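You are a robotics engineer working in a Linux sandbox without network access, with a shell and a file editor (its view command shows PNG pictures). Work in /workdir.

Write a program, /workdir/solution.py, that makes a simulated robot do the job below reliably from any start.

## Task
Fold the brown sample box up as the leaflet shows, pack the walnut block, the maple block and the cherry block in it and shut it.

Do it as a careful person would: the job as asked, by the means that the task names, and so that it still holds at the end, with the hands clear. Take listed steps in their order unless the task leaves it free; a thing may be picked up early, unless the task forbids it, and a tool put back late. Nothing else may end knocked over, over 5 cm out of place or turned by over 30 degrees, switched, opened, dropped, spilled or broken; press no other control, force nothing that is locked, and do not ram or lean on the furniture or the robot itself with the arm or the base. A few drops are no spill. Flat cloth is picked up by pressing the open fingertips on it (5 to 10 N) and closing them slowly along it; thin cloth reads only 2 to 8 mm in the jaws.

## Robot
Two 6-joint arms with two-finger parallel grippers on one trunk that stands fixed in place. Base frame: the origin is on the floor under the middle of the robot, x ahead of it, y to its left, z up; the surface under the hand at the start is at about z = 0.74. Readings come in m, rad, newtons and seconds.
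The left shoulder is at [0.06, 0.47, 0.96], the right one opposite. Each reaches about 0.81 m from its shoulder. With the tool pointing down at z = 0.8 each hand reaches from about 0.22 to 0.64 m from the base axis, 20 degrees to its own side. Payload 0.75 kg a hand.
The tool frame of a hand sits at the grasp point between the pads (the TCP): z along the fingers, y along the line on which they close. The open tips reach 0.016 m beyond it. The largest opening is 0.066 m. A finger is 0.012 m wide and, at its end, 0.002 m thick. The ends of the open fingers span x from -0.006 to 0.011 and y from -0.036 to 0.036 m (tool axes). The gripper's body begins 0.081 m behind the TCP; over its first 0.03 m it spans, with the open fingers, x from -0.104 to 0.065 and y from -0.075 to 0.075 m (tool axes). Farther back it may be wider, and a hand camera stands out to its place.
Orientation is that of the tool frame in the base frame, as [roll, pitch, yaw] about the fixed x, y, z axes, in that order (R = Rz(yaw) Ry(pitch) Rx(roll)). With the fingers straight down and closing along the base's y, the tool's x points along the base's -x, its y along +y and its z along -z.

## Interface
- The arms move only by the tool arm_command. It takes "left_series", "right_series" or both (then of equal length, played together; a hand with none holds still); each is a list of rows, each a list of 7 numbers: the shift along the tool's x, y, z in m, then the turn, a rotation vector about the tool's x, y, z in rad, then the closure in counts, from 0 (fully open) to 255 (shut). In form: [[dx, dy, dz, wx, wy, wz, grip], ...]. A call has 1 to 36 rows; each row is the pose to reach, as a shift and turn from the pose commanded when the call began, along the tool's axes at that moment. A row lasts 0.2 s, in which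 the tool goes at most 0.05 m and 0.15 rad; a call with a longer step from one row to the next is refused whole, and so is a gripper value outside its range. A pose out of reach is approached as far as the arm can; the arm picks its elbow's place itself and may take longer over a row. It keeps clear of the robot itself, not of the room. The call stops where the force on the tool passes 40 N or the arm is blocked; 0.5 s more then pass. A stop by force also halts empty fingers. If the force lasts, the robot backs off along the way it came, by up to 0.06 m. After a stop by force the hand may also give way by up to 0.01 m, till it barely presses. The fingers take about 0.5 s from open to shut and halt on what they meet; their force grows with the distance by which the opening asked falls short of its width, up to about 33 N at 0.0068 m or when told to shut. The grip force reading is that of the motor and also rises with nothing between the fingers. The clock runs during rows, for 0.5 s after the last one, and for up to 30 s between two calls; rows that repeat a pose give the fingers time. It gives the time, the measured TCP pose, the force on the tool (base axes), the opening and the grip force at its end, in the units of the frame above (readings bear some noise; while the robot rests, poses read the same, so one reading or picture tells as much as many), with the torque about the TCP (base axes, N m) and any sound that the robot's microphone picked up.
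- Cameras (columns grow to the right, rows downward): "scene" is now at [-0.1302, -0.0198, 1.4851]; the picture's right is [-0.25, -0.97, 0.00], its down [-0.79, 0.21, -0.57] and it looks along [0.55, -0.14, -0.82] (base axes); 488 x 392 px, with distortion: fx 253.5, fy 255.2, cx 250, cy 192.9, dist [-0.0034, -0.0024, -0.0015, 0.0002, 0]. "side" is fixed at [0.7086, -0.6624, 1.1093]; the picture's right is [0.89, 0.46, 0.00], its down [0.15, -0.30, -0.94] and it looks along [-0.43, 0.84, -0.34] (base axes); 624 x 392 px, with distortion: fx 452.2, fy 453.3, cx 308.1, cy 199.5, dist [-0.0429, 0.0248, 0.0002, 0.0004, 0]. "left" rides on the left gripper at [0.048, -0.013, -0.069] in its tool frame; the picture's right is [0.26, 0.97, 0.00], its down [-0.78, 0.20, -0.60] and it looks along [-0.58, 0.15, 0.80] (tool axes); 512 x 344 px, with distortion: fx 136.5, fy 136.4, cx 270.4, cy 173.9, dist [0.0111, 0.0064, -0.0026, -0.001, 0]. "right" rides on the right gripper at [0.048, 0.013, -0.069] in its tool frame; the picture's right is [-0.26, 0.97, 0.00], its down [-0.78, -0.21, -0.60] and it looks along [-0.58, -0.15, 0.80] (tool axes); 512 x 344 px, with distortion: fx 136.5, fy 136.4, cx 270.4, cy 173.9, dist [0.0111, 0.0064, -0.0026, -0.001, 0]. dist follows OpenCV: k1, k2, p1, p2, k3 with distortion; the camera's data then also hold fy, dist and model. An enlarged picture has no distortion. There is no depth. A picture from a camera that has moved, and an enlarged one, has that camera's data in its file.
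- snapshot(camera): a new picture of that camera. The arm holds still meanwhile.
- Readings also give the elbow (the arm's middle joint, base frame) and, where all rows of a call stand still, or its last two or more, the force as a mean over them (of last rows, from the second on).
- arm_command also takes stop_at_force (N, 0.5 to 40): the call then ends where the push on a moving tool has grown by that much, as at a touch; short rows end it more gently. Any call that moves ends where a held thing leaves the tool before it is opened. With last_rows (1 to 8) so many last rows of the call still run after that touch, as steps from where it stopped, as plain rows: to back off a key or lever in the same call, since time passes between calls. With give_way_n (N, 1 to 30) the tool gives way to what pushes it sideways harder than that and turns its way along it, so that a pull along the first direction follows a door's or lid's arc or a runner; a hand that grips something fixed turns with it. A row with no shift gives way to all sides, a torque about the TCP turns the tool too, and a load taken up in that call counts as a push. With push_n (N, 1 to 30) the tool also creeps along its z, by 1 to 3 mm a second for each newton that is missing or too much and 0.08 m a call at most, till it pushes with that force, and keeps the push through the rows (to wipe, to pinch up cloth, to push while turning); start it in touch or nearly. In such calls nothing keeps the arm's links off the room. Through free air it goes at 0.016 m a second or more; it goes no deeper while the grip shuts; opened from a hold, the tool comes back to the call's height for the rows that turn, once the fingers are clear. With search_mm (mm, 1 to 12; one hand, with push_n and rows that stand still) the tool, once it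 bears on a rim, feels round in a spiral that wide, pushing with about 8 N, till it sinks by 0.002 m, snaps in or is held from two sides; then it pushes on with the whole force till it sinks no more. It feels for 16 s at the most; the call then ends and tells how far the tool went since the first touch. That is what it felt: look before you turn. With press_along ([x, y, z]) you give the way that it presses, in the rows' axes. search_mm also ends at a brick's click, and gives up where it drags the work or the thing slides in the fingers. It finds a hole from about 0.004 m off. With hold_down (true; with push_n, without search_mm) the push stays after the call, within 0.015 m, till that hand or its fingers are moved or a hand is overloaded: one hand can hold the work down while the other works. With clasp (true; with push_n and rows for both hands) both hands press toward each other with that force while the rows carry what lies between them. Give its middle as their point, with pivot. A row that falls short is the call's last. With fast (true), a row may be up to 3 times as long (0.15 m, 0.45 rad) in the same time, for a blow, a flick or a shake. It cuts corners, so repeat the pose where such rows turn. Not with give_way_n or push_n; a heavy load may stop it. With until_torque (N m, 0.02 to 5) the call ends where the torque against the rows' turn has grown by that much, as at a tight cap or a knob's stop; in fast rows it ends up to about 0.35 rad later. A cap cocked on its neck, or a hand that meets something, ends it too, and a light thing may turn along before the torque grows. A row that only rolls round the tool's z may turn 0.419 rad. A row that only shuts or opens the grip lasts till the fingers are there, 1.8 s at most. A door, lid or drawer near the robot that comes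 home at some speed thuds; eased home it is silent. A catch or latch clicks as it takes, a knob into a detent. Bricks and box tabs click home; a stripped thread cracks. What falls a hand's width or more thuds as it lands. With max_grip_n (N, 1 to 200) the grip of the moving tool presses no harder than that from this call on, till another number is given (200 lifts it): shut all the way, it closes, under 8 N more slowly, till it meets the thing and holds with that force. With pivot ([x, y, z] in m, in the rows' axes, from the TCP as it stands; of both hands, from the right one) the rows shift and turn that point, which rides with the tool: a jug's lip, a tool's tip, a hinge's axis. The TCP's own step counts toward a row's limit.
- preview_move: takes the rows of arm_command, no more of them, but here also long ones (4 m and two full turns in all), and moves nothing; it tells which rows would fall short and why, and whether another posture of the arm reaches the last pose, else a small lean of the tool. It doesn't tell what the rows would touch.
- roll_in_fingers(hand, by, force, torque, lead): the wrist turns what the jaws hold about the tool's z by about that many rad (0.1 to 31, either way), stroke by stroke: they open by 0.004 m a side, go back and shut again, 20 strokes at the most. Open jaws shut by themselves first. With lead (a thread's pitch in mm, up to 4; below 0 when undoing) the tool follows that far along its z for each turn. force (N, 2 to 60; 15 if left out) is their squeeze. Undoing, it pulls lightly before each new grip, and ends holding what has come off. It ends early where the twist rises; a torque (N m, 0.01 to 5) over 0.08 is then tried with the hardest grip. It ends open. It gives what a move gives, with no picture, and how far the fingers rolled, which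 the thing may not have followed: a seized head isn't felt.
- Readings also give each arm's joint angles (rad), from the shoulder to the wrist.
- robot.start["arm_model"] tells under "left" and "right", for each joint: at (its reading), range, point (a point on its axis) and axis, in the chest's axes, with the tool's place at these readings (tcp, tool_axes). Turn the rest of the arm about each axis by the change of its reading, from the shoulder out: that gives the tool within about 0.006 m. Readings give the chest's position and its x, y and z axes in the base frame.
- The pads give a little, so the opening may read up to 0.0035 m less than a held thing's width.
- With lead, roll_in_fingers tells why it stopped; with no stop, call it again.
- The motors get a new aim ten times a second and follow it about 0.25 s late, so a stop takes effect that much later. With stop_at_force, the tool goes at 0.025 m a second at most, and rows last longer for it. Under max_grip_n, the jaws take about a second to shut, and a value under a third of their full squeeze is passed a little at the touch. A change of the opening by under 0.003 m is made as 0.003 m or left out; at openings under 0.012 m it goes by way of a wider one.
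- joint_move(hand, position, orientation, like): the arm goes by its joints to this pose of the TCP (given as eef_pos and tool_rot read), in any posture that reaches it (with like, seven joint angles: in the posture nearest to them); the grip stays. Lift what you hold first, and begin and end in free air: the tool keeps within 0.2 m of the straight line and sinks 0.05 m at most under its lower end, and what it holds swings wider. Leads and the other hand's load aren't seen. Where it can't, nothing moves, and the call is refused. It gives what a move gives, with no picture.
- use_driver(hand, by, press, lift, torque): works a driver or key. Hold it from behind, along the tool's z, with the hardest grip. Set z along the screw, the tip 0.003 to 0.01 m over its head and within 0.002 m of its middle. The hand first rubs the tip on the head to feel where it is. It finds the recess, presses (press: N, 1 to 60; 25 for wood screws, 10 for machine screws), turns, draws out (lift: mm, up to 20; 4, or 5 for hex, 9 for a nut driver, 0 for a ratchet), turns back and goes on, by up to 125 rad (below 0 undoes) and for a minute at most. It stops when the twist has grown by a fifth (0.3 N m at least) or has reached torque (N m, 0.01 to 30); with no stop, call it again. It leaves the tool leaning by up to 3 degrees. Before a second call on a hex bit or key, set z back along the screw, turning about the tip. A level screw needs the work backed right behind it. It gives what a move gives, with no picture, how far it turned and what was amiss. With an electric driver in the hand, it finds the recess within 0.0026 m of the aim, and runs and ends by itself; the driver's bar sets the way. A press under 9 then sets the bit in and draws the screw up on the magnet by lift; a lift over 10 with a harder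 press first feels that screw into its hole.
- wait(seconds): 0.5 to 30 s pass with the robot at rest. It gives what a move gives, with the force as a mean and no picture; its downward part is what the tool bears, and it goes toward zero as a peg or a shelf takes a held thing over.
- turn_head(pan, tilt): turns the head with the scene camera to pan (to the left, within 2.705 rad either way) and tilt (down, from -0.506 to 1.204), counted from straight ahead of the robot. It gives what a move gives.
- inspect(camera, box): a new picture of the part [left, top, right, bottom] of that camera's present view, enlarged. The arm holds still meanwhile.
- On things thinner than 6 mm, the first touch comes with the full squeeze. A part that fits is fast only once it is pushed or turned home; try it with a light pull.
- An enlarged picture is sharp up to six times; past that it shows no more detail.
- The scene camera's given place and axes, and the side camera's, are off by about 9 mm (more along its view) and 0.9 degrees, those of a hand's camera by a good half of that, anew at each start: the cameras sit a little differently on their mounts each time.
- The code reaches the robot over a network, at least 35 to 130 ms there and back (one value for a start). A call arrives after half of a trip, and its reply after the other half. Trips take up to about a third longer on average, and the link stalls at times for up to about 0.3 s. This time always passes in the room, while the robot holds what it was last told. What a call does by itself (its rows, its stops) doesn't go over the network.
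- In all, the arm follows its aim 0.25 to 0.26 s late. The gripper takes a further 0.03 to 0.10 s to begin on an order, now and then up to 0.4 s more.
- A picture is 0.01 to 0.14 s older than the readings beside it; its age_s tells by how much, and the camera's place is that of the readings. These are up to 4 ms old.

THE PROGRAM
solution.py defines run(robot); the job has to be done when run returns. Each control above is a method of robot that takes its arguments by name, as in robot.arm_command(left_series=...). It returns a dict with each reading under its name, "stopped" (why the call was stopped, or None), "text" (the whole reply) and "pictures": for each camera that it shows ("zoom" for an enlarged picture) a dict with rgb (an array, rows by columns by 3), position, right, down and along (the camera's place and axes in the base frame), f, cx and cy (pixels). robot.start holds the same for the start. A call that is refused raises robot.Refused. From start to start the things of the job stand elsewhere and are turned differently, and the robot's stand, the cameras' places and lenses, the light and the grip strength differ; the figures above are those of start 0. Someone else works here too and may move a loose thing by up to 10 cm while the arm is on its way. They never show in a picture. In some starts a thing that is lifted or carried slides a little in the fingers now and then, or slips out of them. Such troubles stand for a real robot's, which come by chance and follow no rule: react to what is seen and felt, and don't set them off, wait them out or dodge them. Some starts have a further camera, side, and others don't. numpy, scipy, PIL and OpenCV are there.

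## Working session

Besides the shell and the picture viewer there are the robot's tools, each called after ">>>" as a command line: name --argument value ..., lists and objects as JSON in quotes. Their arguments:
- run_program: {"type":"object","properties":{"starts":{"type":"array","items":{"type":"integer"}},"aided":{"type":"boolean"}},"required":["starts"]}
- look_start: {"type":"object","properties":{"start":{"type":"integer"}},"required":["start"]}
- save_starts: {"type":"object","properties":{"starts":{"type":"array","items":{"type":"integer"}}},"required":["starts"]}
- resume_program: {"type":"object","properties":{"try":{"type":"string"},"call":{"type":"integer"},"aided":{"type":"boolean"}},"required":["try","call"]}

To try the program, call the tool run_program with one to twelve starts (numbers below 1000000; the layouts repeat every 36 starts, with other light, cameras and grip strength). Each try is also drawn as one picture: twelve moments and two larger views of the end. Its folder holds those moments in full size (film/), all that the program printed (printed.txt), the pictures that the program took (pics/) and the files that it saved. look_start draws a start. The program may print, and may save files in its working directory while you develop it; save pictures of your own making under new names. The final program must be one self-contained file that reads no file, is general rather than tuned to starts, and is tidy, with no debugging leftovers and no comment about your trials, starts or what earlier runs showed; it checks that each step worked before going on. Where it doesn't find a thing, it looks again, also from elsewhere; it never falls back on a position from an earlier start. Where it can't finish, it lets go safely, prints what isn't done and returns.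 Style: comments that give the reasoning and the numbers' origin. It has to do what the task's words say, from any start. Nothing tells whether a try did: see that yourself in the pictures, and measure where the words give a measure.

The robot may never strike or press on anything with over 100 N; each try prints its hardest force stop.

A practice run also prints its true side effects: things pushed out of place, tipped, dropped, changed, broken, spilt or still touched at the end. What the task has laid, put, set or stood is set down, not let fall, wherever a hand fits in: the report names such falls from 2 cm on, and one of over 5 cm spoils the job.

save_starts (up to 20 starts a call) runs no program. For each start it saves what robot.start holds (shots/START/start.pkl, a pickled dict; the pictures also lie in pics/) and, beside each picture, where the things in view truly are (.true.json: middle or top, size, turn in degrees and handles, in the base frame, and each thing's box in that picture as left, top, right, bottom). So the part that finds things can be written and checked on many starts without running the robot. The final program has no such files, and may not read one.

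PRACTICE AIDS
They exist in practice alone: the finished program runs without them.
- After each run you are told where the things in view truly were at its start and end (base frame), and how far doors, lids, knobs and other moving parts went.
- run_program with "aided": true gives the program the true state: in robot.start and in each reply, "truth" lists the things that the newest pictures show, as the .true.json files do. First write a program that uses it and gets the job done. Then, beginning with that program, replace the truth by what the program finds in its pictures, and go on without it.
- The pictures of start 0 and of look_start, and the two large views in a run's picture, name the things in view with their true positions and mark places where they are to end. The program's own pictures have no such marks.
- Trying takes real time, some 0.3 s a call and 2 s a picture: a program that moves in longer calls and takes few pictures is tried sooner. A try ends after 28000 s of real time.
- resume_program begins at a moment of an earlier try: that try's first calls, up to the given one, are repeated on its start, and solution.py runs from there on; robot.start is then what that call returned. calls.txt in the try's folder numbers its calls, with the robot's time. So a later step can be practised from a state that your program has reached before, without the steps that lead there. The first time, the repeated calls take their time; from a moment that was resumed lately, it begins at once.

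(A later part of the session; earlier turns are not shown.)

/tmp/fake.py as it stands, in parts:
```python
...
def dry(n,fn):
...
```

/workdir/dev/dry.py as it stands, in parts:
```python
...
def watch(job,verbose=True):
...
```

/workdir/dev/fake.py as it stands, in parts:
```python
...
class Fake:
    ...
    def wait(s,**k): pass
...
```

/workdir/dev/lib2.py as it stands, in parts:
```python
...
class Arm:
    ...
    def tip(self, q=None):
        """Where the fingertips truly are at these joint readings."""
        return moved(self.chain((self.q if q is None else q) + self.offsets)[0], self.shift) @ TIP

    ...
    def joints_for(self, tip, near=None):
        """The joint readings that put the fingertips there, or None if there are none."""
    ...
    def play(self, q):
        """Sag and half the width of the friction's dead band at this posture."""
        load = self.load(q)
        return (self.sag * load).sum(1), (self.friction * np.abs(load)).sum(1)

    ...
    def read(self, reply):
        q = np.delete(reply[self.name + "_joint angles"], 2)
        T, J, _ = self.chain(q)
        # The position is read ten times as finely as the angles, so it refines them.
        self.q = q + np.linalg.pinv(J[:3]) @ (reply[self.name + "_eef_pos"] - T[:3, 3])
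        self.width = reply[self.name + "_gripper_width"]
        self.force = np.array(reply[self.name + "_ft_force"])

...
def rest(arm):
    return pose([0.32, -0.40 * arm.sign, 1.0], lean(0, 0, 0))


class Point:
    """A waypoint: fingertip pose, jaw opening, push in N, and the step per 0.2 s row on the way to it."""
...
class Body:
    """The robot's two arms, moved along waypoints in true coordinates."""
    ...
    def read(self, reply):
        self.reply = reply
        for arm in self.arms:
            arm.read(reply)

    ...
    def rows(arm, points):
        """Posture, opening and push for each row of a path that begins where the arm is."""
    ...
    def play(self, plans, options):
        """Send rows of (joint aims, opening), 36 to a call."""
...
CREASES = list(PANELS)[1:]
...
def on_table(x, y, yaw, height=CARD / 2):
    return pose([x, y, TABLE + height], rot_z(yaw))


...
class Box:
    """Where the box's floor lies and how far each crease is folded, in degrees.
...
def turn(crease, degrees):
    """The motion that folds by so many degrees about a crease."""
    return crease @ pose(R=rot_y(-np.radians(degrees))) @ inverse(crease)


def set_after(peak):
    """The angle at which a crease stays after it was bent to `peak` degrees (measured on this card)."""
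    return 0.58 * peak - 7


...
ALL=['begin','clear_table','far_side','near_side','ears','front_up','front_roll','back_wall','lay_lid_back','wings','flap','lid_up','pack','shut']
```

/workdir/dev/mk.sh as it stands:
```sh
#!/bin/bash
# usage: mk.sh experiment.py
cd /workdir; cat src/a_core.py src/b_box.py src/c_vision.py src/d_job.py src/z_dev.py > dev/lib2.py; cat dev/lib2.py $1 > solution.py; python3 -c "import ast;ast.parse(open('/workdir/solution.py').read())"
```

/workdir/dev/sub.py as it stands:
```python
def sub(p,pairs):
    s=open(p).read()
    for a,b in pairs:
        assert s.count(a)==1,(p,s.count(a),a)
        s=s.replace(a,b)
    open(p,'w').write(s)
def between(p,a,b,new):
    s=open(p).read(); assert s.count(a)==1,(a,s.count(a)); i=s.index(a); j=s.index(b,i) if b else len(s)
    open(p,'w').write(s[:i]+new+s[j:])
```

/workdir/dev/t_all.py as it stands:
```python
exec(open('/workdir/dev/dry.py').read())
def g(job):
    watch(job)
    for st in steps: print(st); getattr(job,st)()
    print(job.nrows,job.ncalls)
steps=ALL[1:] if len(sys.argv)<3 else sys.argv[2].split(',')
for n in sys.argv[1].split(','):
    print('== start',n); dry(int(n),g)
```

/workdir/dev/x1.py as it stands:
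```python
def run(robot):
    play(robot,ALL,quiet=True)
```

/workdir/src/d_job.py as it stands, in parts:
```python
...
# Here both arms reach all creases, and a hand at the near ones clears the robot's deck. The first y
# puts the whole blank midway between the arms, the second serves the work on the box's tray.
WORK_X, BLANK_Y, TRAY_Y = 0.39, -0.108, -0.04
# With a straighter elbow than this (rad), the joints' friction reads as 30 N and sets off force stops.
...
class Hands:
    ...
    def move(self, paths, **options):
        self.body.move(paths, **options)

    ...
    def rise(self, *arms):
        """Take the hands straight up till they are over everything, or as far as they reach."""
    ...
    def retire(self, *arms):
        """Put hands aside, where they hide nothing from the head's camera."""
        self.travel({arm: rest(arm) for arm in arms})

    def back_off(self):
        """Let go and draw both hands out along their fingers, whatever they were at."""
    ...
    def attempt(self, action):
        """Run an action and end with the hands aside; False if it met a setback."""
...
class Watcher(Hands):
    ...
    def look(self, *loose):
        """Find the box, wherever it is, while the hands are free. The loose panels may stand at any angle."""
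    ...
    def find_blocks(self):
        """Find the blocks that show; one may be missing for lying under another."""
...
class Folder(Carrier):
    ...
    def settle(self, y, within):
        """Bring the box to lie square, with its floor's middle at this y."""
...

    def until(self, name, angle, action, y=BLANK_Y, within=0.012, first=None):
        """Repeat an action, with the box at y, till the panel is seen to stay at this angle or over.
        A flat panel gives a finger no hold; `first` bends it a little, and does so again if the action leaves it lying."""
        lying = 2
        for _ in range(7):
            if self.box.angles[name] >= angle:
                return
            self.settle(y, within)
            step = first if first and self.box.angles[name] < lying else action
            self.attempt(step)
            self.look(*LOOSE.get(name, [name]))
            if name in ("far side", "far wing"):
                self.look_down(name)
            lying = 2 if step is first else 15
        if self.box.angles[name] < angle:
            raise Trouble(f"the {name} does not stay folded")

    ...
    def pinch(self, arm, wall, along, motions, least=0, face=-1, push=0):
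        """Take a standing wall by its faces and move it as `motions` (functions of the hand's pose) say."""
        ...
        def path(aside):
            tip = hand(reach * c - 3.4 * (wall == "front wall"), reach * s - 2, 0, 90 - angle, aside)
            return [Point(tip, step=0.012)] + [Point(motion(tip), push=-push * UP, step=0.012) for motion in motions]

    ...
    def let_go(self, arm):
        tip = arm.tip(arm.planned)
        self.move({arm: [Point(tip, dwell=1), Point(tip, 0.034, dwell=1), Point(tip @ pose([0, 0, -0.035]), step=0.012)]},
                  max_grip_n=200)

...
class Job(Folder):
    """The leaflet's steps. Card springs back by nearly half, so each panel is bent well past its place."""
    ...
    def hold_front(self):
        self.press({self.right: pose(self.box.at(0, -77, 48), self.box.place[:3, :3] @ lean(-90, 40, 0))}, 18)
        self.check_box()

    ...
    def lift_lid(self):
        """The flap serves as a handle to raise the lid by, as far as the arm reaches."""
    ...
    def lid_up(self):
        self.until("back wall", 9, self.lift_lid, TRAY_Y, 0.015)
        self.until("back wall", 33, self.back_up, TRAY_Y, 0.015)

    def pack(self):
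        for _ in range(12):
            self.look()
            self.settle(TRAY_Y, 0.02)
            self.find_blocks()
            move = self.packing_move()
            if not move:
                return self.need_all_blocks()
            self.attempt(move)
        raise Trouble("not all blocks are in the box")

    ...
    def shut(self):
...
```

```bash
cd /workdir && cat > /tmp/ed.py <<'E'
import sys; sys.path.insert(0,'/workdir/dev')
from sub import *
between('src/d_job.py','    def lift_lid(','    def lid_up(','''    def lift_lid(self, by=60):
        """The near wing serves as a handle to raise the lid by, till a finger fits behind it."""
        self.hold_front()
        crease, start = self.box.crease("back wall"), self.box.angles["back wall"]
        angles = np.r_[np.linspace(start, by, 8)[1:], np.linspace(by, set_after(by), 5)[1:]] - start
        self.pinch(self.left, "near wing", 0, [functools.partial(np.matmul, turn(crease, angle)) for angle in angles], 30, 1)
        self.let_go(self.left)
        self.box.angles["back wall"] = set_after(by)
        self.rise(*self.arms)

''')
E
python3 /tmp/ed.py; cat > dev/x2.py <<'E'
def one(job):
    job.traced=('pinch','lift_lid')
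    job.settle(TRAY_Y,0.015); job.attempt(job.lift_lid); job.look('back wall','lid'); job.traced=()
def run(robot):
    if robot.start['time']>1: play(robot,[one]+ALL[11:],('053_start5','flap'))
    else: play(robot,ALL,quiet=True)
E
dev/mk.sh dev/x2.py; cat dev/dry.py dev/fake.py | head -90
```

```text
# kinematic dry run with a rough collision model (no simulation)
exec(open('/workdir/dev/fake.py').read())
def grid3(x,y,z,st=8):
    a=[np.linspace(l,h,int((h-l)/st)+2) for l,h in (x,y,z)]
    P=np.array(list(itertools.product(*a))); keep=sum((P[:,i]==a[i][0])|(P[:,i]==a[i][-1]) for i in range(3))>0
    return P[keep]*MM
def hand_points(arm,q,w):
    F=[]
    for side in (1,-1):
        c=finger_hull(side,w).reshape(5,4,3)
        for a,b in zip(c[:-1],c[1:]):
            for s in np.linspace(0,1,5): F.append(a+s*(b-a))
    F=np.vstack(F); y=13*arm.sign
    B=np.vstack([grid3((-18,18),(-80,80),(-125,-97)),grid3((30,66),(y-16,y+16),(-105,-72)),grid3((-106,-60),(-22,22),(-165,-115)),grid3((-40,40),(-40,40),(-215,-125),12)])
    T=arm.tip(q); _,_,(sh,el,wr)=arm.chain(q)
    A=np.vstack([a+s*(b-a) for a,b in ((sh,el),(el,wr)) for s in np.linspace(0,1,15)])
    return apply(T,F),apply(T,B),A
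def watch(job,verbose=True):
    body=job.body; job.tag=''
    def move(paths,**o):
        R={arm:Body.rows(arm,pts) for arm,pts in paths.items()}; n=max(map(len,R.values())); worst=[9,9,9,9,9]
        for i in range(n):
            for arm,rows in R.items():
                q,w,p=rows[min(i,len(rows)-1)]; arm.planned=arm.q=q; arm.opening=w; arm.width=max(w,0.002); arm.push=p
            H=[hand_points(a,a.q,a.opening) for a in job.arms]; P=[np.vstack(h[:2]) for h in H]
            d=min(gap(*P),gap(H[0][2],P[1])-0.04,gap(H[1][2],P[0])-0.04)
            allp=np.vstack(P); deck=np.hypot(np.maximum(allp[:,0]-0.17,0),np.maximum(allp[:,2]-0.833,0)).min()
            worst=np.minimum(worst,[d,min(h[1][:,2].min() for h in H)-TABLE,deck,min(a.q[4] for a in job.arms),min(a.q[2] for a in job.arms)])
        job.nrows+=n; job.ncalls+=1
        if verbose and (worst[0]<0.025 or worst[1]<0.03 or worst[2]<0.015 or worst[3]<0.4): print('   ',job.ncalls,'hands %.0f body-table %.0f deck %.0f q4 %.2f q2 %.2f'%(*(np.array(worst[:3])*1e3),*worst[3:]))
        return None
    body.move=move; job.ncalls=0; job.note=lambda *a,**k:None; job.slow=False
# kinematic dry run: checks only that the code runs and the poses are reachable
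import sys,pickle,json,glob
exec(open('/workdir/solution.py').read())
class Fake:
    Refused=Exception
    def __init__(s,n):
        s.start=pickle.load(open(f'/workdir/shots/{n}/start.pkl','rb'))
    def wait(s,**k): pass
NEXT={'far side':(10,86),'near side':(11,85),'front wall':(7,38),'inner wall':(90,),'near wing':(11,90),'far wing':(11,90),'flap':(8,68),'back wall':(8,43),'lid':(90,)}
class Dry(Job):
    def look(s,*loose):
        s.box.base='floor'
        if sys._getframe(1).f_code.co_name=='lay_lid_back': s.box.angles.update({'back wall':2,'lid':3}); s.was['back wall']=0; NEXT['back wall']=(16,43)
        if 'inner wall' in loose: s.box.angles['front wall']=90; s.body.heard='click click'
        if 'lid' in loose and sys._getframe(1).f_code.co_name=='shut': s.box.angles.update({'back wall':88,'lid':92})
        for n in loose[:1] if sys._getframe(1).f_code.co_name=='until' else ():
            a=s.box.angles; was=s.was.get(n,0); a[n]=s.was[n]=next((x for x in NEXT.get(n,(84,)) if x>was+1),was)
            if n=='inner wall': a['front wall']=a['wall top']=90
    def find_blocks(s):
        if sys._getframe(1).f_code.co_name=='pack':
            for b in s.blocks.values():
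                if s.in_box(b.place) and abs((inverse(s.box.place)@b.place)[1,3]+0.004)<0.002: b.place=moved(b.place,[0,0.013,0])
    def pack(s):
        s.box.angles.update({**dict.fromkeys(CREASES,90),'back wall':42,'lid':6,'flap':67}); s.box.place=on_table(WORK_X,TRAY_Y,0); Job.pack(s)
    def glance(s,*loose): return True
    def in_fingers(s,name,arm,planned): return apply(planned,CUBE*LYING),0
    def block_shift(s,name,arm): return np.eye(4)
    def check_grip(s,name,arm): pass
    def pull(s,name):
        print('  pull',name); Job.pull(s,name); b=s.blocks[name]; arm=min(s.arms,key=lambda a:np.linalg.norm(a.shoulder-b.place[:3,3]))
        b.place=moved(b.place,0.05*unit((arm.shoulder-b.place[:3,3])*[1,1,0]))
    def put(s,name,arm,tip,*a):
        print('  put',name,arm.name,tip[:3,3].round(3),'lean %.0f'%np.degrees(np.arccos(-tip[2,2]))); Job.put(s,name,arm,tip,*a)
LEAF=[(.58,-.2,.22),(.6,-.26,.16),(.58,-.24,.18),(.62,-.21,.21),(.63,-.23,.19),(.66,-.23,.19),(.59,0,.42),(.6,-.04,.38),(.61,-.16,.26),(.58,-.04,.38),(.6,-.2,.22),(.65,-.19,.23)]
def dry(n,fn):
    f=Fake(n); job=Dry(f); body=job.body; job.was={}
    T={}
    for g in glob.glob(f'/workdir/shots/{n}/pics/*.true.json'):
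        for t in json.load(open(g))['things']: T[t['name']]=t
    b=T['brown sample box']; job.box=Box(on_table(*b['centre'][:2],np.radians(b['yaw'])))
    job.blocks={k:Block(on_table(*T[k+' block']['centre'][:2],np.radians(T[k+' block']['yaw']),0.009)) for k in BLOCKS}
    x,a,b=LEAF[n]; job.leaflet=np.array([[x,a,TABLE],[x,b,TABLE],[x+.105,a,TABLE+.18],[x+.105,b,TABLE+.18]]); job.table_edge=find_table_edge(View(f.start['pictures']['scene']))
    job.nrows=0
    for a in job.arms: a.planned=a.q=a.joints_for(rest(a))
    fn(job)
```

>>> resume_program --try "053_start5" --call 491 --aided true

```text
start 5: the program ran to its end; ended at 1370 s after 111 calls; force stops 0; side effects: none; picture: runs/055_start5/film.png
truly, at the start (base frame, m): brown sample box middle [0.329, 0.026, 0.741], turned 23.0 degrees; walnut block middle [0.564, 0.159, 0.749], turned -75.0 degrees; brown sample box inside top [0.328, 0.028, 0.743], turned 23.0 degrees; maple block middle [0.552, 0.032, 0.749], turned -17.0 degrees; cherry block middle [0.608, -0.079, 0.749], turned -91.0 degrees; brown sample box left front ear middle [0.276, -0.113, 0.741], turned to -0.0 degrees (shut 90.0, open 0.0); brown sample box inner wall middle [0.391, -0.117, 0.741], turned to 0.0 degrees (shut 90.0, open 0.0); brown sample box wall top middle [0.381, -0.093, 0.741], turned to -0.0 degrees (shut 90.0, open 0.0); brown sample box front wall middle [0.371, -0.069, 0.741], turned to -0.0 degrees (shut 90.0, open 0.0); brown sample box left side middle [0.234, -0.015, 0.741], turned to 0.0 degrees (shut 90.0, open 0.0); brown sample box right front ear middle [0.467, -0.03, 0.741], turned to -0.0 degrees (shut 90.0, open 0.0); brown sample box back wall middle [0.288, 0.122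, 0.741], turned to -0.0 degrees (shut 90.0, open 0.0); brown sample box left back ear middle [0.193, 0.08, 0.741], turned to 0.0 degrees (shut 90.0, open 0.0); brown sample box lid middle [0.248, 0.213, 0.741], turned to -0.0 degrees (shut 90.0, open 0.0); brown sample box left lid wing middle [0.161, 0.178, 0.741], turned to 0.0 degrees (shut 90.0, open 0.0); brown sample box right side middle [0.425, 0.068, 0.741], turned to 0.0 degrees (shut 90.0, open 0.0)
truly, at the end (base frame, m): brown sample box middle [0.392, -0.036, 0.741], turned 0.0 degrees; walnut block middle [0.403, -0.338, 0.749], turned 1.0 degrees; brown sample box inside top [0.392, -0.035, 0.743], turned 0.0 degrees; maple block middle [0.405, -0.418, 0.749], turned 2.0 degrees; cherry block middle [0.532, -0.336, 0.749], turned 180.0 degrees; brown sample box lid flap middle [0.392, 0.246, 0.786], turned to 67.2 degrees (shut 90.0, open 0.0); brown sample box left lid wing middle [0.316, 0.166, 0.774], turned to 91.9 degrees (shut 90.0, open 0.0); brown sample box lid middle [0.392, 0.166, 0.757], turned to 4.1 degrees (shut 90.0, open 0.0); brown sample box wall top middle [0.392, -0.115, 0.787], turned to 85.4 degrees (shut 90.0, open 0.0); brown sample box right lid wing middle [0.468, 0.166, 0.774], turned to 93.6 degrees (shut 90.0, open 0.0); brown sample box front wall middle [0.392, -0.118, 0.764], turned to 89.4 degrees (shut 90.0, open 0.0); brown sample box inner wall middle [0.392, -0.111, 0.765], turned to 93.7 degrees (shut 90.0, open 0.0); brown sample box back wall middle [0.392, 0.068, 0.743], turned to 4.5 degrees (shut 90.0, open 0.0); brown sample box left side middle [0.311, -0.036, 0.764], turned to 91.7 degrees (shut 90.0, open 0.0); brown sample box left back ear middle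 [0.337, 0.041, 0.763], turned to 92.3 degrees (shut 90.0, open 0.0)
truly, parts that move: brown sample box left front ear turns from 90 (shut) to 0 (open) degrees: -0 at the start, -0 to -0 on the way, -0 at the end; brown sample box inner wall turns from 90 (shut) to 0 (open) degrees: 0 at the start, 0 to 93.8 on the way, 93.7 at the end; brown sample box wall top turns from 90 (shut) to 0 (open) degrees: -0 at the start, -0 to 85.4 on the way, 85.4 at the end; brown sample box front wall turns from 90 (shut) to 0 (open) degrees: -0 at the start, -0 to 90.6 on the way, 89.4 at the end; brown sample box left side turns from 90 (shut) to 0 (open) degrees: 0 at the start, 0 to 91.7 on the way, 91.7 at the end; brown sample box right front ear turns from 90 (shut) to 0 (open) degrees: -0 at the start, -0 to -0 on the way, -0 at the end; brown sample box back wall turns from 90 (shut) to 0 (open) degrees: -0 at the start, -0 to 28.8 on the way, 4.5 at the end; brown sample box left back ear turns from 90 (shut) to 0 (open) degrees: 0 at the start, 0 to 92.3 on the way, 92.3 at the end
resumed /workdir/runs/053_start5/marks.pkl flap 0.0126
== one
   pinch:12 495 [-81.6   1.4  21.4] [-0.8  1.3  0.3] w34.3 g0.0 [1.8 2.1 5.9] [0.395, -0.103] y0 t0 fw=89 wt=85 iw=94 lid=2 flap?=67 fs=92 ns=92 ffe?=90 nfe?=90 fbe=92 nbe=92 fW=94 nW=92
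   pinch:13 497 [-81.8   1.4  19.6] [-1.1  1.3 -1.5] w1.9 g28.5 [-0.7 -1.6  5.3] [0.394, -0.103] y0 t0 
   pinch:16 499 [-84.8  66.1  21.7] [ 0.1 -0.8  0.6] w1.9 g29.3 [ -8.5 -16.4   3.3] [0.391, -0.038] y0 t1 
    look 503 settle  moved 3 err -1.1 -0.0 -0.4 wt=93/85 cpu 0.2
   pinch:12 510 [-77.8 209.5  19.1] [-1.3  0.4 -1.4] w34.3 g0.1 [0.8 2.2 5.4] [0.391, -0.038] y0 t0 
   pinch:13 512 [-77.3 209.6  18.1] [-0.8  0.5 -2.5] w1.9 g28.7 [2.6 0.8 5.1] [0.391, -0.038] y0 t0 
   pinch:16 514 [-76.7 187.4  75. ] [-0.2  1.2 -0.7] w1.9 g28.9 [  8.1 -10.1  -4.2] [0.391, -0.038] y0 t0 bw=26 lid=5
    look 518 one  moved 0 err -0.3 -0.0 -0.2 wt=94/85 bw=5/5 lid=4/4 cpu 2.0
MARK one 518 t 1170
== lid_up
    look 530 until  moved 1 err 0.0 0.4 -0.3 wt=95/85 bw=3/4 lid=5/4 cpu 1.8
    look 542 until  moved 1 err 0.3 -0.4 -0.1 wt=95/85 bw=3/4 lid=6/4 cpu 1.5
    look 554 until  moved 1 err 0.6 -0.0 -0.3 wt=95/85 bw=3/4 lid=5/4 cpu 1.8
    look 566 until  moved 1 err -0.1 0.1 -0.3 wt=95/85 bw=3/5 lid=6/4 cpu 1.6
    look 578 until  moved 1 err 0.1 0.5 -0.1 wt=96/85 bw=3/5 lid=6/4 cpu 1.8
    look 590 until  moved 1 err 0.3 -0.5 -0.2 wt=96/85 bw=3/5 lid=6/4 cpu 1.7
    look 602 until  moved 0 err 0.6 -0.6 -0.2 wt=97/85 bw=4/4 lid=5/4 cpu 1.7
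Traceback (most recent call last):
  File "solution.py", line 2079, in play
    getattr(job,step)() if isinstance(step,str) else step(job)
    ~~~~~~~~~~~~~~~~~^^
  File "solution.py", line 1863, in lid_up
    self.until("back wall", 9, self.lift_lid, TRAY_Y, 0.015)
    ~~~~~~~~~~^^^^^^^^^^^^^^^^^^^^^^^^^^^^^^^^^^^^^^^^^^^^^^
  File "solution.py", line 1542, in until
    raise Trouble(f"the {name} does not stay folded")
<run_path>.Trouble: the back wall does not stay folded
MARK end 602 t 1370
real s 229 calls 111
```

```bash
cd /workdir && cat > dev/x2.py <<'E'
def one(job):
    job.traced=('raise_lid',)
    job.attempt(job.back_up); job.look('back wall','lid'); job.traced=()
def run(robot):
    if robot.start['time']>1: play(robot,[one]+ALL[12:],('055_start5','one'))
    else: play(robot,ALL,quiet=True)
E
dev/mk.sh dev/x2.py
```

```text
(no output)
```

>>> resume_program --try "055_start5" --call 518 --aided true

```text
start 5: the program ran to its end; ended at 1361 s after 89 calls; force stops 0; side effects: none; picture: runs/056_start5/film.png
truly, at the start (base frame, m): brown sample box middle [0.329, 0.026, 0.741], turned 23.0 degrees; walnut block middle [0.564, 0.159, 0.749], turned -75.0 degrees; brown sample box inside top [0.328, 0.028, 0.743], turned 23.0 degrees; maple block middle [0.552, 0.032, 0.749], turned -17.0 degrees; cherry block middle [0.608, -0.079, 0.749], turned -91.0 degrees; brown sample box left front ear middle [0.276, -0.113, 0.741], turned to -0.0 degrees (shut 90.0, open 0.0); brown sample box inner wall middle [0.391, -0.117, 0.741], turned to 0.0 degrees (shut 90.0, open 0.0); brown sample box wall top middle [0.381, -0.093, 0.741], turned to -0.0 degrees (shut 90.0, open 0.0); brown sample box front wall middle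 [0.371, -0.069, 0.741], turned to -0.0 degrees (shut 90.0, open 0.0); brown sample box left side middle [0.234, -0.015, 0.741], turned to 0.0 degrees (shut 90.0, open 0.0); brown sample box right front ear middle [0.467, -0.03, 0.741], turned to -0.0 degrees (shut 90.0, open 0.0); brown sample box back wall middle [0.288, 0.122, 0.741], turned to -0.0 degrees (shut 90.0, open 0.0); brown sample box left back ear middle [0.193, 0.08, 0.741], turned to 0.0 degrees (shut 90.0, open 0.0); brown sample box lid middle [0.248, 0.213, 0.741], turned to -0.0 degrees (shut 90.0, open 0.0); brown sample box left lid wing middle [0.161, 0.178, 0.741], turned to 0.0 degrees (shut 90.0, open 0.0); brown sample box right side middle [0.425, 0.068, 0.741], turned to 0.0 degrees (shut 90.0, open 0.0)
truly, at the end (base frame, m): brown sample box middle [0.391, -0.042, 0.741], turned 0.0 degrees; walnut block middle [0.391, 0.015, 0.752], turned 0.0 degrees; brown sample box inside top [0.391, -0.04, 0.743], turned 0.0 degrees; cherry block middle [0.391, -0.075, 0.752], turned -180.0 degrees; brown sample box wall top middle [0.391, -0.121, 0.787], turned to 85.3 degrees (shut 90.0, open 0.0); brown sample box front wall middle [0.391, -0.124, 0.764], turned to 89.4 degrees (shut 90.0, open 0.0); brown sample box inner wall middle [0.391, -0.117, 0.765], turned to 93.8 degrees (shut 90.0, open 0.0); brown sample box lid flap middle [0.391, -0.112, 0.766], turned to 86.0 degrees (shut 90.0, open 0.0); brown sample box lid middle [0.391, -0.035, 0.785], turned to 93.6 degrees (shut 90.0, open 0.0); brown sample box left side middle [0.31, -0.042, 0.764], turned to 91.7 degrees (shut 90.0, open 0.0); brown sample box left lid wing middle [0.314, -0.038, 0.768], turned to 91.7 degrees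 (shut 90.0, open 0.0); brown sample box left back ear middle [0.336, 0.036, 0.763], turned to 91.0 degrees (shut 90.0, open 0.0); brown sample box back wall middle [0.391, 0.041, 0.764], turned to 87.3 degrees (shut 90.0, open 0.0)
truly, parts that move: brown sample box left front ear turns from 90 (shut) to 0 (open) degrees: -0 at the start, -0 to -0 on the way, -0 at the end; brown sample box inner wall turns from 90 (shut) to 0 (open) degrees: 0 at the start, 0 to 93.8 on the way, 93.8 at the end; brown sample box wall top turns from 90 (shut) to 0 (open) degrees: -0 at the start, -0 to 85.3 on the way, 85.3 at the end; brown sample box front wall turns from 90 (shut) to 0 (open) degrees: -0 at the start, -0 to 90.6 on the way, 89.4 at the end; brown sample box left side turns from 90 (shut) to 0 (open) degrees: 0 at the start, 0 to 91.7 on the way, 91.7 at the end; brown sample box right front ear turns from 90 (shut) to 0 (open) degrees: -0 at the start, -0 to -0 on the way, -0 at the end; brown sample box back wall turns from 90 (shut) to 0 (open) degrees: -0 at the start, -0 to 90.6 on the way, 87.3 at the end; brown sample box left back ear turns from 90 (shut) to 0 (open) degrees: 0 at the start, 0 to 92.3 on the way, 91 at the end
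resumed /workdir/runs/055_start5/marks.pkl one 0.0119
== one
   raise_lid:7 525 [  1.4  40.4 173.6] [1.4 0.1 0. ] w0.0 g22.4 [-9.2 10.6  1.1] [0.391, -0.038] y0 t0 fw=91 wt=85 iw=94 bw=91 lid=18 flap=67 fs=92 ns=92 ffe?=90 nfe?=90 fbe=92 nbe?=92 fW=94 nW=92
    look 530 one  moved 1 err 0.1 0.0 0.2 wt=95/85 bw=44/42 lid=4/6 cpu 1.5
MARK one 530 t 1202
== pack
    blocks 535 w 0.398 -0.342 0 e(-3 1 0 -0) m 0.400 -0.422 2 e(-2 1 0 -0) c 0.529 -0.340 -1 e(1 -1 0 -0)
      hover 537 w r e(-2 0 0 -0) 
    blocks 553 w 0.389 0.000 -0 e(-1 -0 0 -0) m 0.400 -0.422 2 e(-2 1 0 -0) c 0.528 -0.340 -1 e(2 -1 0 -0)
      hover 555 m r e(-2 1 0 -1) 
    blocks 571 w 0.390 0.014 -0 e(-0 -1 0 0) m 0.391 -0.034 0 e(0 -0 0 -0) c 0.529 -0.340 -0 e(1 -1 0 -0)
      hover 573 c r e(1 1 0 -0) 
    blocks 589 w 0.390 0.014 -0 e(-0 -1 0 0) m 0.391 -0.030 -0 e(-1 -1 0 -1) c 0.390 -0.077 -0 e(1 1 0 0)
MARK pack 589 t 1278
== shut
    look 607 shut  moved 4 err -0.0 0.6 -0.1 bw=89/87 lid=95/94 cpu 1.3
MARK shut 607 t 1361
MARK end 607 t 1361
real s 156 calls 89
```

```bash
cd /workdir && cat > /tmp/ed.py <<'E'
import sys; sys.path.insert(0,'/workdir/dev')
from sub import *
between('src/d_job.py','    def lift_lid(','    def lid_up(','''    def lift_lid(self):
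        """The near wing serves as a handle to raise the lid by, as far as the arm reaches. After that a finger fits behind it."""
        self.hold_front()
        crease, angles = self.box.crease("back wall"), np.linspace(0, 60 - self.box.angles["back wall"], 8)[1:]
        self.pinch(self.left, "near wing", 0, [functools.partial(np.matmul, turn(crease, angle)) for angle in angles], 30, 1)
        self.robot.wait(seconds=20)
        top = self.left.tip(self.left.planned)
        self.move({self.left: [Point(turn(crease, -angle) @ top, step=0.012) for angle in (10, 20, 30, 40)]})
        self.let_go(self.left)
        self.box.angles["back wall"] = 20
        self.rise(*self.arms)

''')
E
python3 /tmp/ed.py; cat > dev/x2.py <<'E'
def one(job):
    job.settle(TRAY_Y,0.015); job.traced=('pinch','lift_lid'); job.attempt(job.lift_lid); job.look('back wall','lid'); job.traced=()
def run(robot):
    if robot.start['time']>1: play(robot,[one],('053_start5','flap'))
    else: play(robot,ALL,quiet=True)
E
dev/mk.sh dev/x2.py
cat > /tmp/t.py <<'E'
exec(open('/workdir/dev/dry.py').read())
def g(job):
    watch(job,False)
    for dx,dy,bw in itertools.product((-.015,0,.015),(-.015,0,.015),(-2,5)):
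        job.box=Box(on_table(WORK_X+dx,TRAY_Y+dy,0),{**dict.fromkeys(CREASES,90),'back wall':bw,'lid':3,'flap':70})
        for a in job.arms: a.planned=a.q=a.joints_for(rest(a))
        job.robot.wait=lambda **k: print(dx,dy,bw,job.left.q.round(2))
        try: job.lift_lid()
        except Exception as e: print(dx,dy,bw,e)
dry(5,g)
E
python3 /tmp/t.py
```

```text
-0.015 -0.015 -2 [ 1.14  0.89  0.87 -0.24  1.9   2.69]
-0.015 -0.015 5 [ 1.14  0.89  0.87 -0.24  1.9   2.69]
-0.015 0 -2 [ 1.13  0.83  0.99 -0.25  1.84  2.69]
-0.015 0 5 [ 1.13  0.83  0.99 -0.25  1.84  2.69]
-0.015 0.015 -2 [ 1.11  0.77  1.1  -0.25  1.79  2.69]
-0.015 0.015 5 [ 1.11  0.77  1.1  -0.25  1.79  2.69]
0 -0.015 -2 [ 1.1   0.84  0.93 -0.22  1.81  2.67]
0 -0.015 5 [ 1.1   0.84  0.93 -0.22  1.81  2.67]
0 0 -2 [ 1.1   0.86  0.93 -0.26  1.86  2.66]
0 0 5 [ 1.1   0.86  0.93 -0.26  1.86  2.66]
0 0.015 -2 [ 1.09  0.8   1.05 -0.26  1.81  2.66]
0 0.015 5 [ 1.09  0.8   1.05 -0.26  1.81  2.66]
0.015 -0.015 -2 [ 1.09  0.97  0.72 -0.28  1.96  2.62]
0.015 -0.015 5 [ 1.09  0.97  0.72 -0.28  1.96  2.62]
0.015 0 -2 [ 1.08  0.89  0.87 -0.27  1.89  2.63]
0.015 0 5 [ 1.08  0.89  0.87 -0.27  1.89  2.63]
0.015 0.015 -2 [ 1.06  0.83  0.99 -0.28  1.83  2.63]
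0.015 0.015 5 [ 1.06  0.83  0.99 -0.28  1.83  2.63]
```

>>> resume_program --try "053_start5" --call 491 --aided true

```text
start 5: the program ran to its end; ended at 1190 s after 27 calls; force stops 0; side effects: none; picture: runs/057_start5/film.png
truly, at the start (base frame, m): brown sample box middle [0.329, 0.026, 0.741], turned 23.0 degrees; walnut block middle [0.564, 0.159, 0.749], turned -75.0 degrees; brown sample box inside top [0.328, 0.028, 0.743], turned 23.0 degrees; maple block middle [0.552, 0.032, 0.749], turned -17.0 degrees; cherry block middle [0.608, -0.079, 0.749], turned -91.0 degrees; brown sample box left front ear middle [0.276, -0.113, 0.741], turned to -0.0 degrees (shut 90.0, open 0.0); brown sample box inner wall middle [0.391, -0.117, 0.741], turned to 0.0 degrees (shut 90.0, open 0.0); brown sample box wall top middle [0.381, -0.093, 0.741], turned to -0.0 degrees (shut 90.0, open 0.0); brown sample box front wall middle [0.371, -0.069, 0.741], turned to -0.0 degrees (shut 90.0, open 0.0); brown sample box left side middle [0.234, -0.015, 0.741], turned to 0.0 degrees (shut 90.0, open 0.0); brown sample box right front ear middle [0.467, -0.03, 0.741], turned to -0.0 degrees (shut 90.0, open 0.0); brown sample box back wall middle [0.288, 0.122, 0.741], turned to -0.0 degrees (shut 90.0, open 0.0); brown sample box left back ear middle [0.193, 0.08, 0.741], turned to 0.0 degrees (shut 90.0, open 0.0); brown sample box lid middle [0.248, 0.213, 0.741], turned to -0.0 degrees (shut 90.0, open 0.0); brown sample box left lid wing middle [0.161, 0.178, 0.741], turned to 0.0 degrees (shut 90.0, open 0.0); brown sample box right side middle [0.425, 0.068, 0.741], turned to 0.0 degrees (shut 90.0, open 0.0)
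truly, at the end (base frame, m): brown sample box middle [0.391, -0.038, 0.741], turned 0.0 degrees; walnut block middle [0.403, -0.338, 0.749], turned 1.0 degrees; brown sample box inside top [0.391, -0.036, 0.743], turned 0.0 degrees; maple block middle [0.405, -0.418, 0.749], turned 2.0 degrees; cherry block middle [0.532, -0.336, 0.749], turned 180.0 degrees; brown sample box lid flap middle [0.39, 0.243, 0.791], turned to 67.2 degrees (shut 90.0, open 0.0); brown sample box left lid wing middle [0.314, 0.163, 0.777], turned to 91.7 degrees (shut 90.0, open 0.0); brown sample box lid middle [0.391, 0.164, 0.76], turned to 4.4 degrees (shut 90.0, open 0.0); brown sample box wall top middle [0.392, -0.117, 0.787], turned to 85.3 degrees (shut 90.0, open 0.0); brown sample box right lid wing middle [0.466, 0.164, 0.777], turned to 93.7 degrees (shut 90.0, open 0.0); brown sample box front wall middle [0.392, -0.12, 0.764], turned to 89.4 degrees (shut 90.0, open 0.0); brown sample box inner wall middle [0.392, -0.113, 0.765], turned to 93.8 degrees (shut 90.0, open 0.0); brown sample box left side middle [0.311, -0.039, 0.764], turned to 91.7 degrees (shut 90.0, open 0.0); brown sample box back wall middle [0.391, 0.066, 0.744], turned to 5.9 degrees (shut 90.0, open 0.0); brown sample box left back ear middle [0.336, 0.039, 0.763], turned to 92.3 degrees (shut 90.0, open 0.0)
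truly, parts that move: brown sample box left front ear turns from 90 (shut) to 0 (open) degrees: -0 at the start, -0 to -0 on the way, -0 at the end; brown sample box inner wall turns from 90 (shut) to 0 (open) degrees: 0 at the start, 0 to 93.8 on the way, 93.8 at the end; brown sample box wall top turns from 90 (shut) to 0 (open) degrees: -0 at the start, -0 to 85.3 on the way, 85.3 at the end; brown sample box front wall turns from 90 (shut) to 0 (open) degrees: -0 at the start, -0 to 90.6 on the way, 89.4 at the end; brown sample box left side turns from 90 (shut) to 0 (open) degrees: 0 at the start, 0 to 91.7 on the way, 91.7 at the end; brown sample box right front ear turns from 90 (shut) to 0 (open) degrees: -0 at the start, -0 to -0 on the way, -0 at the end; brown sample box back wall turns from 90 (shut) to 0 (open) degrees: -0 at the start, -0 to 57.5 on the way, 5.9 at the end; brown sample box left back ear turns from 90 (shut) to 0 (open) degrees: 0 at the start, 0 to 92.3 on the way, 92.3 at the end
resumed /workdir/runs/053_start5/marks.pkl flap 0.0126
== one
    look 500 settle  moved 3 err -0.5 0.6 -0.0 wt=93/85 cpu 0.2
   pinch:12 507 [-77.8 209.3  20. ] [-1.3  0.2 -0.4] w34.3 g0.0 [-0.6  1.6  5.1] [0.391, -0.038] y0 t0 fw=91 wt=85 iw=94 lid=2 flap=67 fs=92 ns=92 ffe?=90 nfe?=90 fbe?=92 nbe=92 fW=94 nW=92
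   pinch:13 509 [-77.2 208.6  18.9] [-0.7 -0.5 -1.6] w1.9 g29.1 [-5.2  2.4  2.7] [0.391, -0.038] y0 t0 
   pinch:16 511 [-76.2 131.2 119.4] [ 0.2  1.5 -0.5] w1.9 g29.1 [-11.   21.5   0. ] [0.391, -0.038] y0 t0 bw=58 lid=4
   lift_lid:7 514 [-76.4 196.   60.4] [ 0.1  0.5 -0.5] w1.9 g29.1 [  8.7 -10.2  -5.7] [0.391, -0.038] y0 t0 bw=18
    look 518 one  moved 1 err 0.6 -0.3 -0.3 wt=93/85 bw=5/6 lid=6/4 cpu 1.7
MARK one 518 t 1190
MARK end 518 t 1190
real s 50 calls 27
```

```bash
cd /workdir && cat > /tmp/ed.py <<'E'
import sys; sys.path.insert(0,'/workdir/dev')
from sub import *
between('src/d_job.py','    def lift_lid(','    def pack(','''    def lift_lid(self):
        """The near wing serves as a handle to raise the lid by, as far as the arm reaches.
        The worked crease springs back by 55 degrees, which leaves room for a finger under the lid's end."""
        self.hold_front()
        crease, start = self.box.crease("back wall"), self.box.angles["back wall"]
        angles = np.r_[np.linspace(start, 66, 8)[1:], np.linspace(66, 18, 6)[1:]] - start
        self.pinch(self.left, "near wing", 20, [functools.partial(np.matmul, turn(crease, angle)) for angle in angles], 35, 1)
        self.let_go(self.left)
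        self.box.angles["back wall"] = 18
        self.rise(*self.arms)

    def lid_up(self):
        self.until("back wall", 33, self.back_up, TRAY_Y, first=self.lift_lid, lying=15)

''')
sub('src/d_job.py',[('within=0.012, first=None):','within=0.012, first=None, lying=2):'),
('''        A flat panel gives a finger no hold; `first` bends it a little, and does so again if the action leaves it lying."""
        lying = 2
''','''        Under `lying` degrees it gives a finger no hold: `first` bends it a little, also if the action has failed to raise it."""
''')])
E
python3 /tmp/ed.py; dev/mk.sh dev/x1.py
cat > /tmp/t.py <<'E'
exec(open('/workdir/dev/dry.py').read())
def g(job):
    watch(job,False); mv=job.body.move
    for dx,dy,bw in itertools.product((-.012,0,.012),(-.012,0,.012),(0,)):
        job.box=Box(on_table(WORK_X+dx,TRAY_Y+dy,0),{**dict.fromkeys(CREASES,90),'back wall':bw,'lid':5,'flap':70})
        for a in job.arms: a.planned=a.q=a.joints_for(rest(a))
        Q=[]
        def m(paths,**o):
            if job.left in paths: Q.extend(r[0] for r in Body.rows(job.left,paths[job.left]))
            mv(paths,**o)
        job.body.move=m
        try: job.lift_lid(); print(dx,dy,np.min(Q,0).round(2),np.max(Q,0).round(2))
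        except Exception as e: print(dx,dy,bw,e)
dry(5,g)
E
python3 /tmp/t.py
```

```text
-0.012 -0.012 [ 0.29 -0.25  0.65 -0.28  0.43  0.34] [1.14 0.98 2.29 1.24 2.08 2.68]
-0.012 0 [ 0.28 -0.25  0.79 -0.28  0.43  0.34] [1.13 0.91 2.32 1.26 2.02 2.68]
-0.012 0.012 [ 0.28 -0.25  0.9  -0.28  0.44  0.34] [1.13 0.85 2.34 1.26 1.96 2.68]
0 -0.012 [ 0.29 -0.25  0.57 -0.3   0.45  0.34] [1.12 1.02 2.25 1.19 2.11 2.66]
0 0 [ 0.28 -0.25  0.73 -0.29  0.45  0.34] [1.12 0.94 2.28 1.2  2.04 2.66]
0 0.012 [ 0.28 -0.25  0.85 -0.29  0.46  0.34] [1.11 0.87 2.3  1.21 1.98 2.65]
0.012 -0.012 0 the box is out of the left hand's reach
0.012 0 [ 0.28 -0.24  0.65 -0.31  0.47  0.34] [1.1  0.97 2.24 1.15 2.07 2.63]
0.012 0.012 [ 0.28 -0.25  0.79 -0.31  0.48  0.34] [1.09 0.9  2.27 1.16 2.   2.63]
```

```bash
cd /workdir && cat > /tmp/ed.py <<'E'
import sys; sys.path.insert(0,'/workdir/dev')
from sub import *
sub('src/d_job.py',[('self.until("back wall", 33, self.back_up, TRAY_Y, first=self.lift_lid, lying=15)','self.until("back wall", 33, self.back_up, LID_Y, first=self.lift_lid, lying=15)'),
('''# puts the whole blank midway between the arms, the second serves the work on the box's tray.
WORK_X, BLANK_Y, TRAY_Y = 0.39, -0.108, -0.04''','''# puts the whole blank midway between the arms, the second its tray, and the third lets the left one raise the lid.
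WORK_X, BLANK_Y, TRAY_Y, LID_Y = 0.39, -0.108, -0.04, -0.02'''),
('''            self.settle(TRAY_Y, 0.02)
            self.find_blocks()''','''            self.settle(TRAY_Y, 0.015)
            self.find_blocks()''')])
between('src/d_job.py','def run(robot):',None,'''def run(robot):
    job = Job(robot)
    steps = [("calibrating", job.begin), ("putting the blocks aside", job.clear_table), ("far side", job.far_side),
             ("near side", job.near_side), ("ears", job.ears), ("front wall", job.front_up), ("inner wall", job.front_roll),
             ("back wall", job.back_wall), ("laying the lid back", job.lay_lid_back), ("wings", job.wings), ("flap", job.flap),
             ("raising the lid", job.lid_up), ("packing", job.pack), ("shutting", job.shut)]
    setbacks = 0
    while steps:
        try:
            steps[0][1]()
            del steps[0]
        except Exception as trouble:
            # Whatever went wrong, the hands let go. Each step starts from what is seen, so it can be begun again.
            setbacks += 1
            with contextlib.suppress(Setback, robot.Refused):
                job.back_off()
                job.retire(*job.arms)
            if isinstance(trouble, Trouble) or setbacks > 3:
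                print(f"Stopped: {trouble}. Not done: {', '.join(words for words, _ in steps)}.")
                return
            print("setback:", trouble)
    print("The box is folded, packed and shut.")
''')
E
python3 /tmp/ed.py; dev/mk.sh dev/x1.py; sed -i "s/    def glance(s,\*loose): return True/    def glance(s,*loose): return True\n    def look_down(s,name): pass/" dev/fake.py; python3 dev/t_all.py 5 back_wall,lay_lid_back,wings,flap,lid_up,pack,shut 2>&1 | tail -30; cp -r src /workdir/dev/src_058
```

```text
== start 5
back_wall
    2 hands 120 body-table 57 deck 21 q4 0.33 q2 1.45
    3 hands 118 body-table 57 deck 21 q4 0.33 q2 1.45
    8 hands 164 body-table -34 deck 140 q4 0.66 q2 1.34
    9 hands 174 body-table -81 deck 140 q4 0.66 q2 1.34
    10 hands 193 body-table -81 deck 140 q4 0.66 q2 1.34
    11 hands 116 body-table -65 deck 140 q4 0.66 q2 1.34
    12 hands 153 body-table 12 deck 140 q4 0.66 q2 1.34
    13 hands 187 body-table 21 deck 140 q4 0.67 q2 1.34
lay_lid_back
wings
Traceback (most recent call last):
  File "/workdir/dev/t_all.py", line 8, in <module>
    print('== start',n); dry(int(n),g)
                         ~~~^^^^^^^^^^
  File "<string>", line 46, in dry
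  File "/workdir/dev/t_all.py", line 4, in g
    for st in steps: print(st); getattr(job,st)()
                                ~~~~~~~~~~~~~~~^^
  File "<string>", line 1842, in wings
  File "<string>", line 1535, in until
  File "<string>", line 1041, in attempt
  File "<string>", line 1839, in <lambda>
  File "<string>", line 1635, in tip_over
  File "<string>", line 1613, in pinch
  File "<string>", line 1552, in plan
Trouble: the box is out of the right hand's reach
```

```bash
cd /workdir && python3 dev/t_all.py 5 2>&1 | tail -42
```

```text
    72 hands 24 body-table 52 deck 125 q4 0.65 q2 1.03
    73 hands 24 body-table 52 deck 125 q4 0.65 q2 1.16
near_side
    83 hands 21 body-table 64 deck 43 q4 0.54 q2 1.16
ears
    106 hands 342 body-table 70 deck 50 q4 0.34 q2 1.73
    107 hands 370 body-table 70 deck 50 q4 0.34 q2 1.74
    108 hands 370 body-table 70 deck 50 q4 0.34 q2 1.74
    109 hands 107 body-table 70 deck 50 q4 0.34 q2 1.74
    110 hands 26 body-table 70 deck 39 q4 0.34 q2 1.74
    111 hands 31 body-table 70 deck 50 q4 0.34 q2 1.74
    112 hands 73 body-table 70 deck 50 q4 0.34 q2 1.74
    113 hands 94 body-table 70 deck 50 q4 0.34 q2 1.74
    114 hands 91 body-table 101 deck 57 q4 0.37 q2 1.80
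    128 hands 412 body-table 70 deck 50 q4 0.29 q2 2.01
    129 hands 439 body-table 70 deck 50 q4 0.29 q2 2.01
    130 hands 439 body-table 70 deck 50 q4 0.29 q2 2.01
    131 hands 107 body-table 70 deck 50 q4 0.29 q2 1.94
    132 hands 26 body-table 70 deck 39 q4 0.29 q2 1.63
    133 hands 31 body-table 70 deck 50 q4 0.29 q2 1.63
    134 hands 73 body-table 70 deck 50 q4 0.29 q2 1.74
    135 hands 95 body-table 70 deck 50 q4 0.29 q2 1.74
    136 hands 91 body-table 101 deck 57 q4 0.34 q2 1.74
front_up
front_roll
    173 hands 19 body-table 52 deck 140 q4 0.57 q2 1.24
    174 hands 24 body-table 52 deck 140 q4 0.57 q2 1.28
    177 hands 12 body-table 80 deck 59 q4 0.63 q2 1.22
back_wall
    206 hands 14 body-table 64 deck 140 q4 0.66 q2 0.81
    208 hands 18 body-table 65 deck 140 q4 0.67 q2 1.32
lay_lid_back
wings
flap
lid_up
pack
  put walnut right [0.39  0.004 0.75 ] lean 0
  put maple right [ 0.39  -0.044  0.75 ] lean 0
  put cherry right [ 0.39  -0.077  0.75 ] lean 0
shut
    338 hands 23 body-table 72 deck 146 q4 0.60 q2 1.34
3677 346
```

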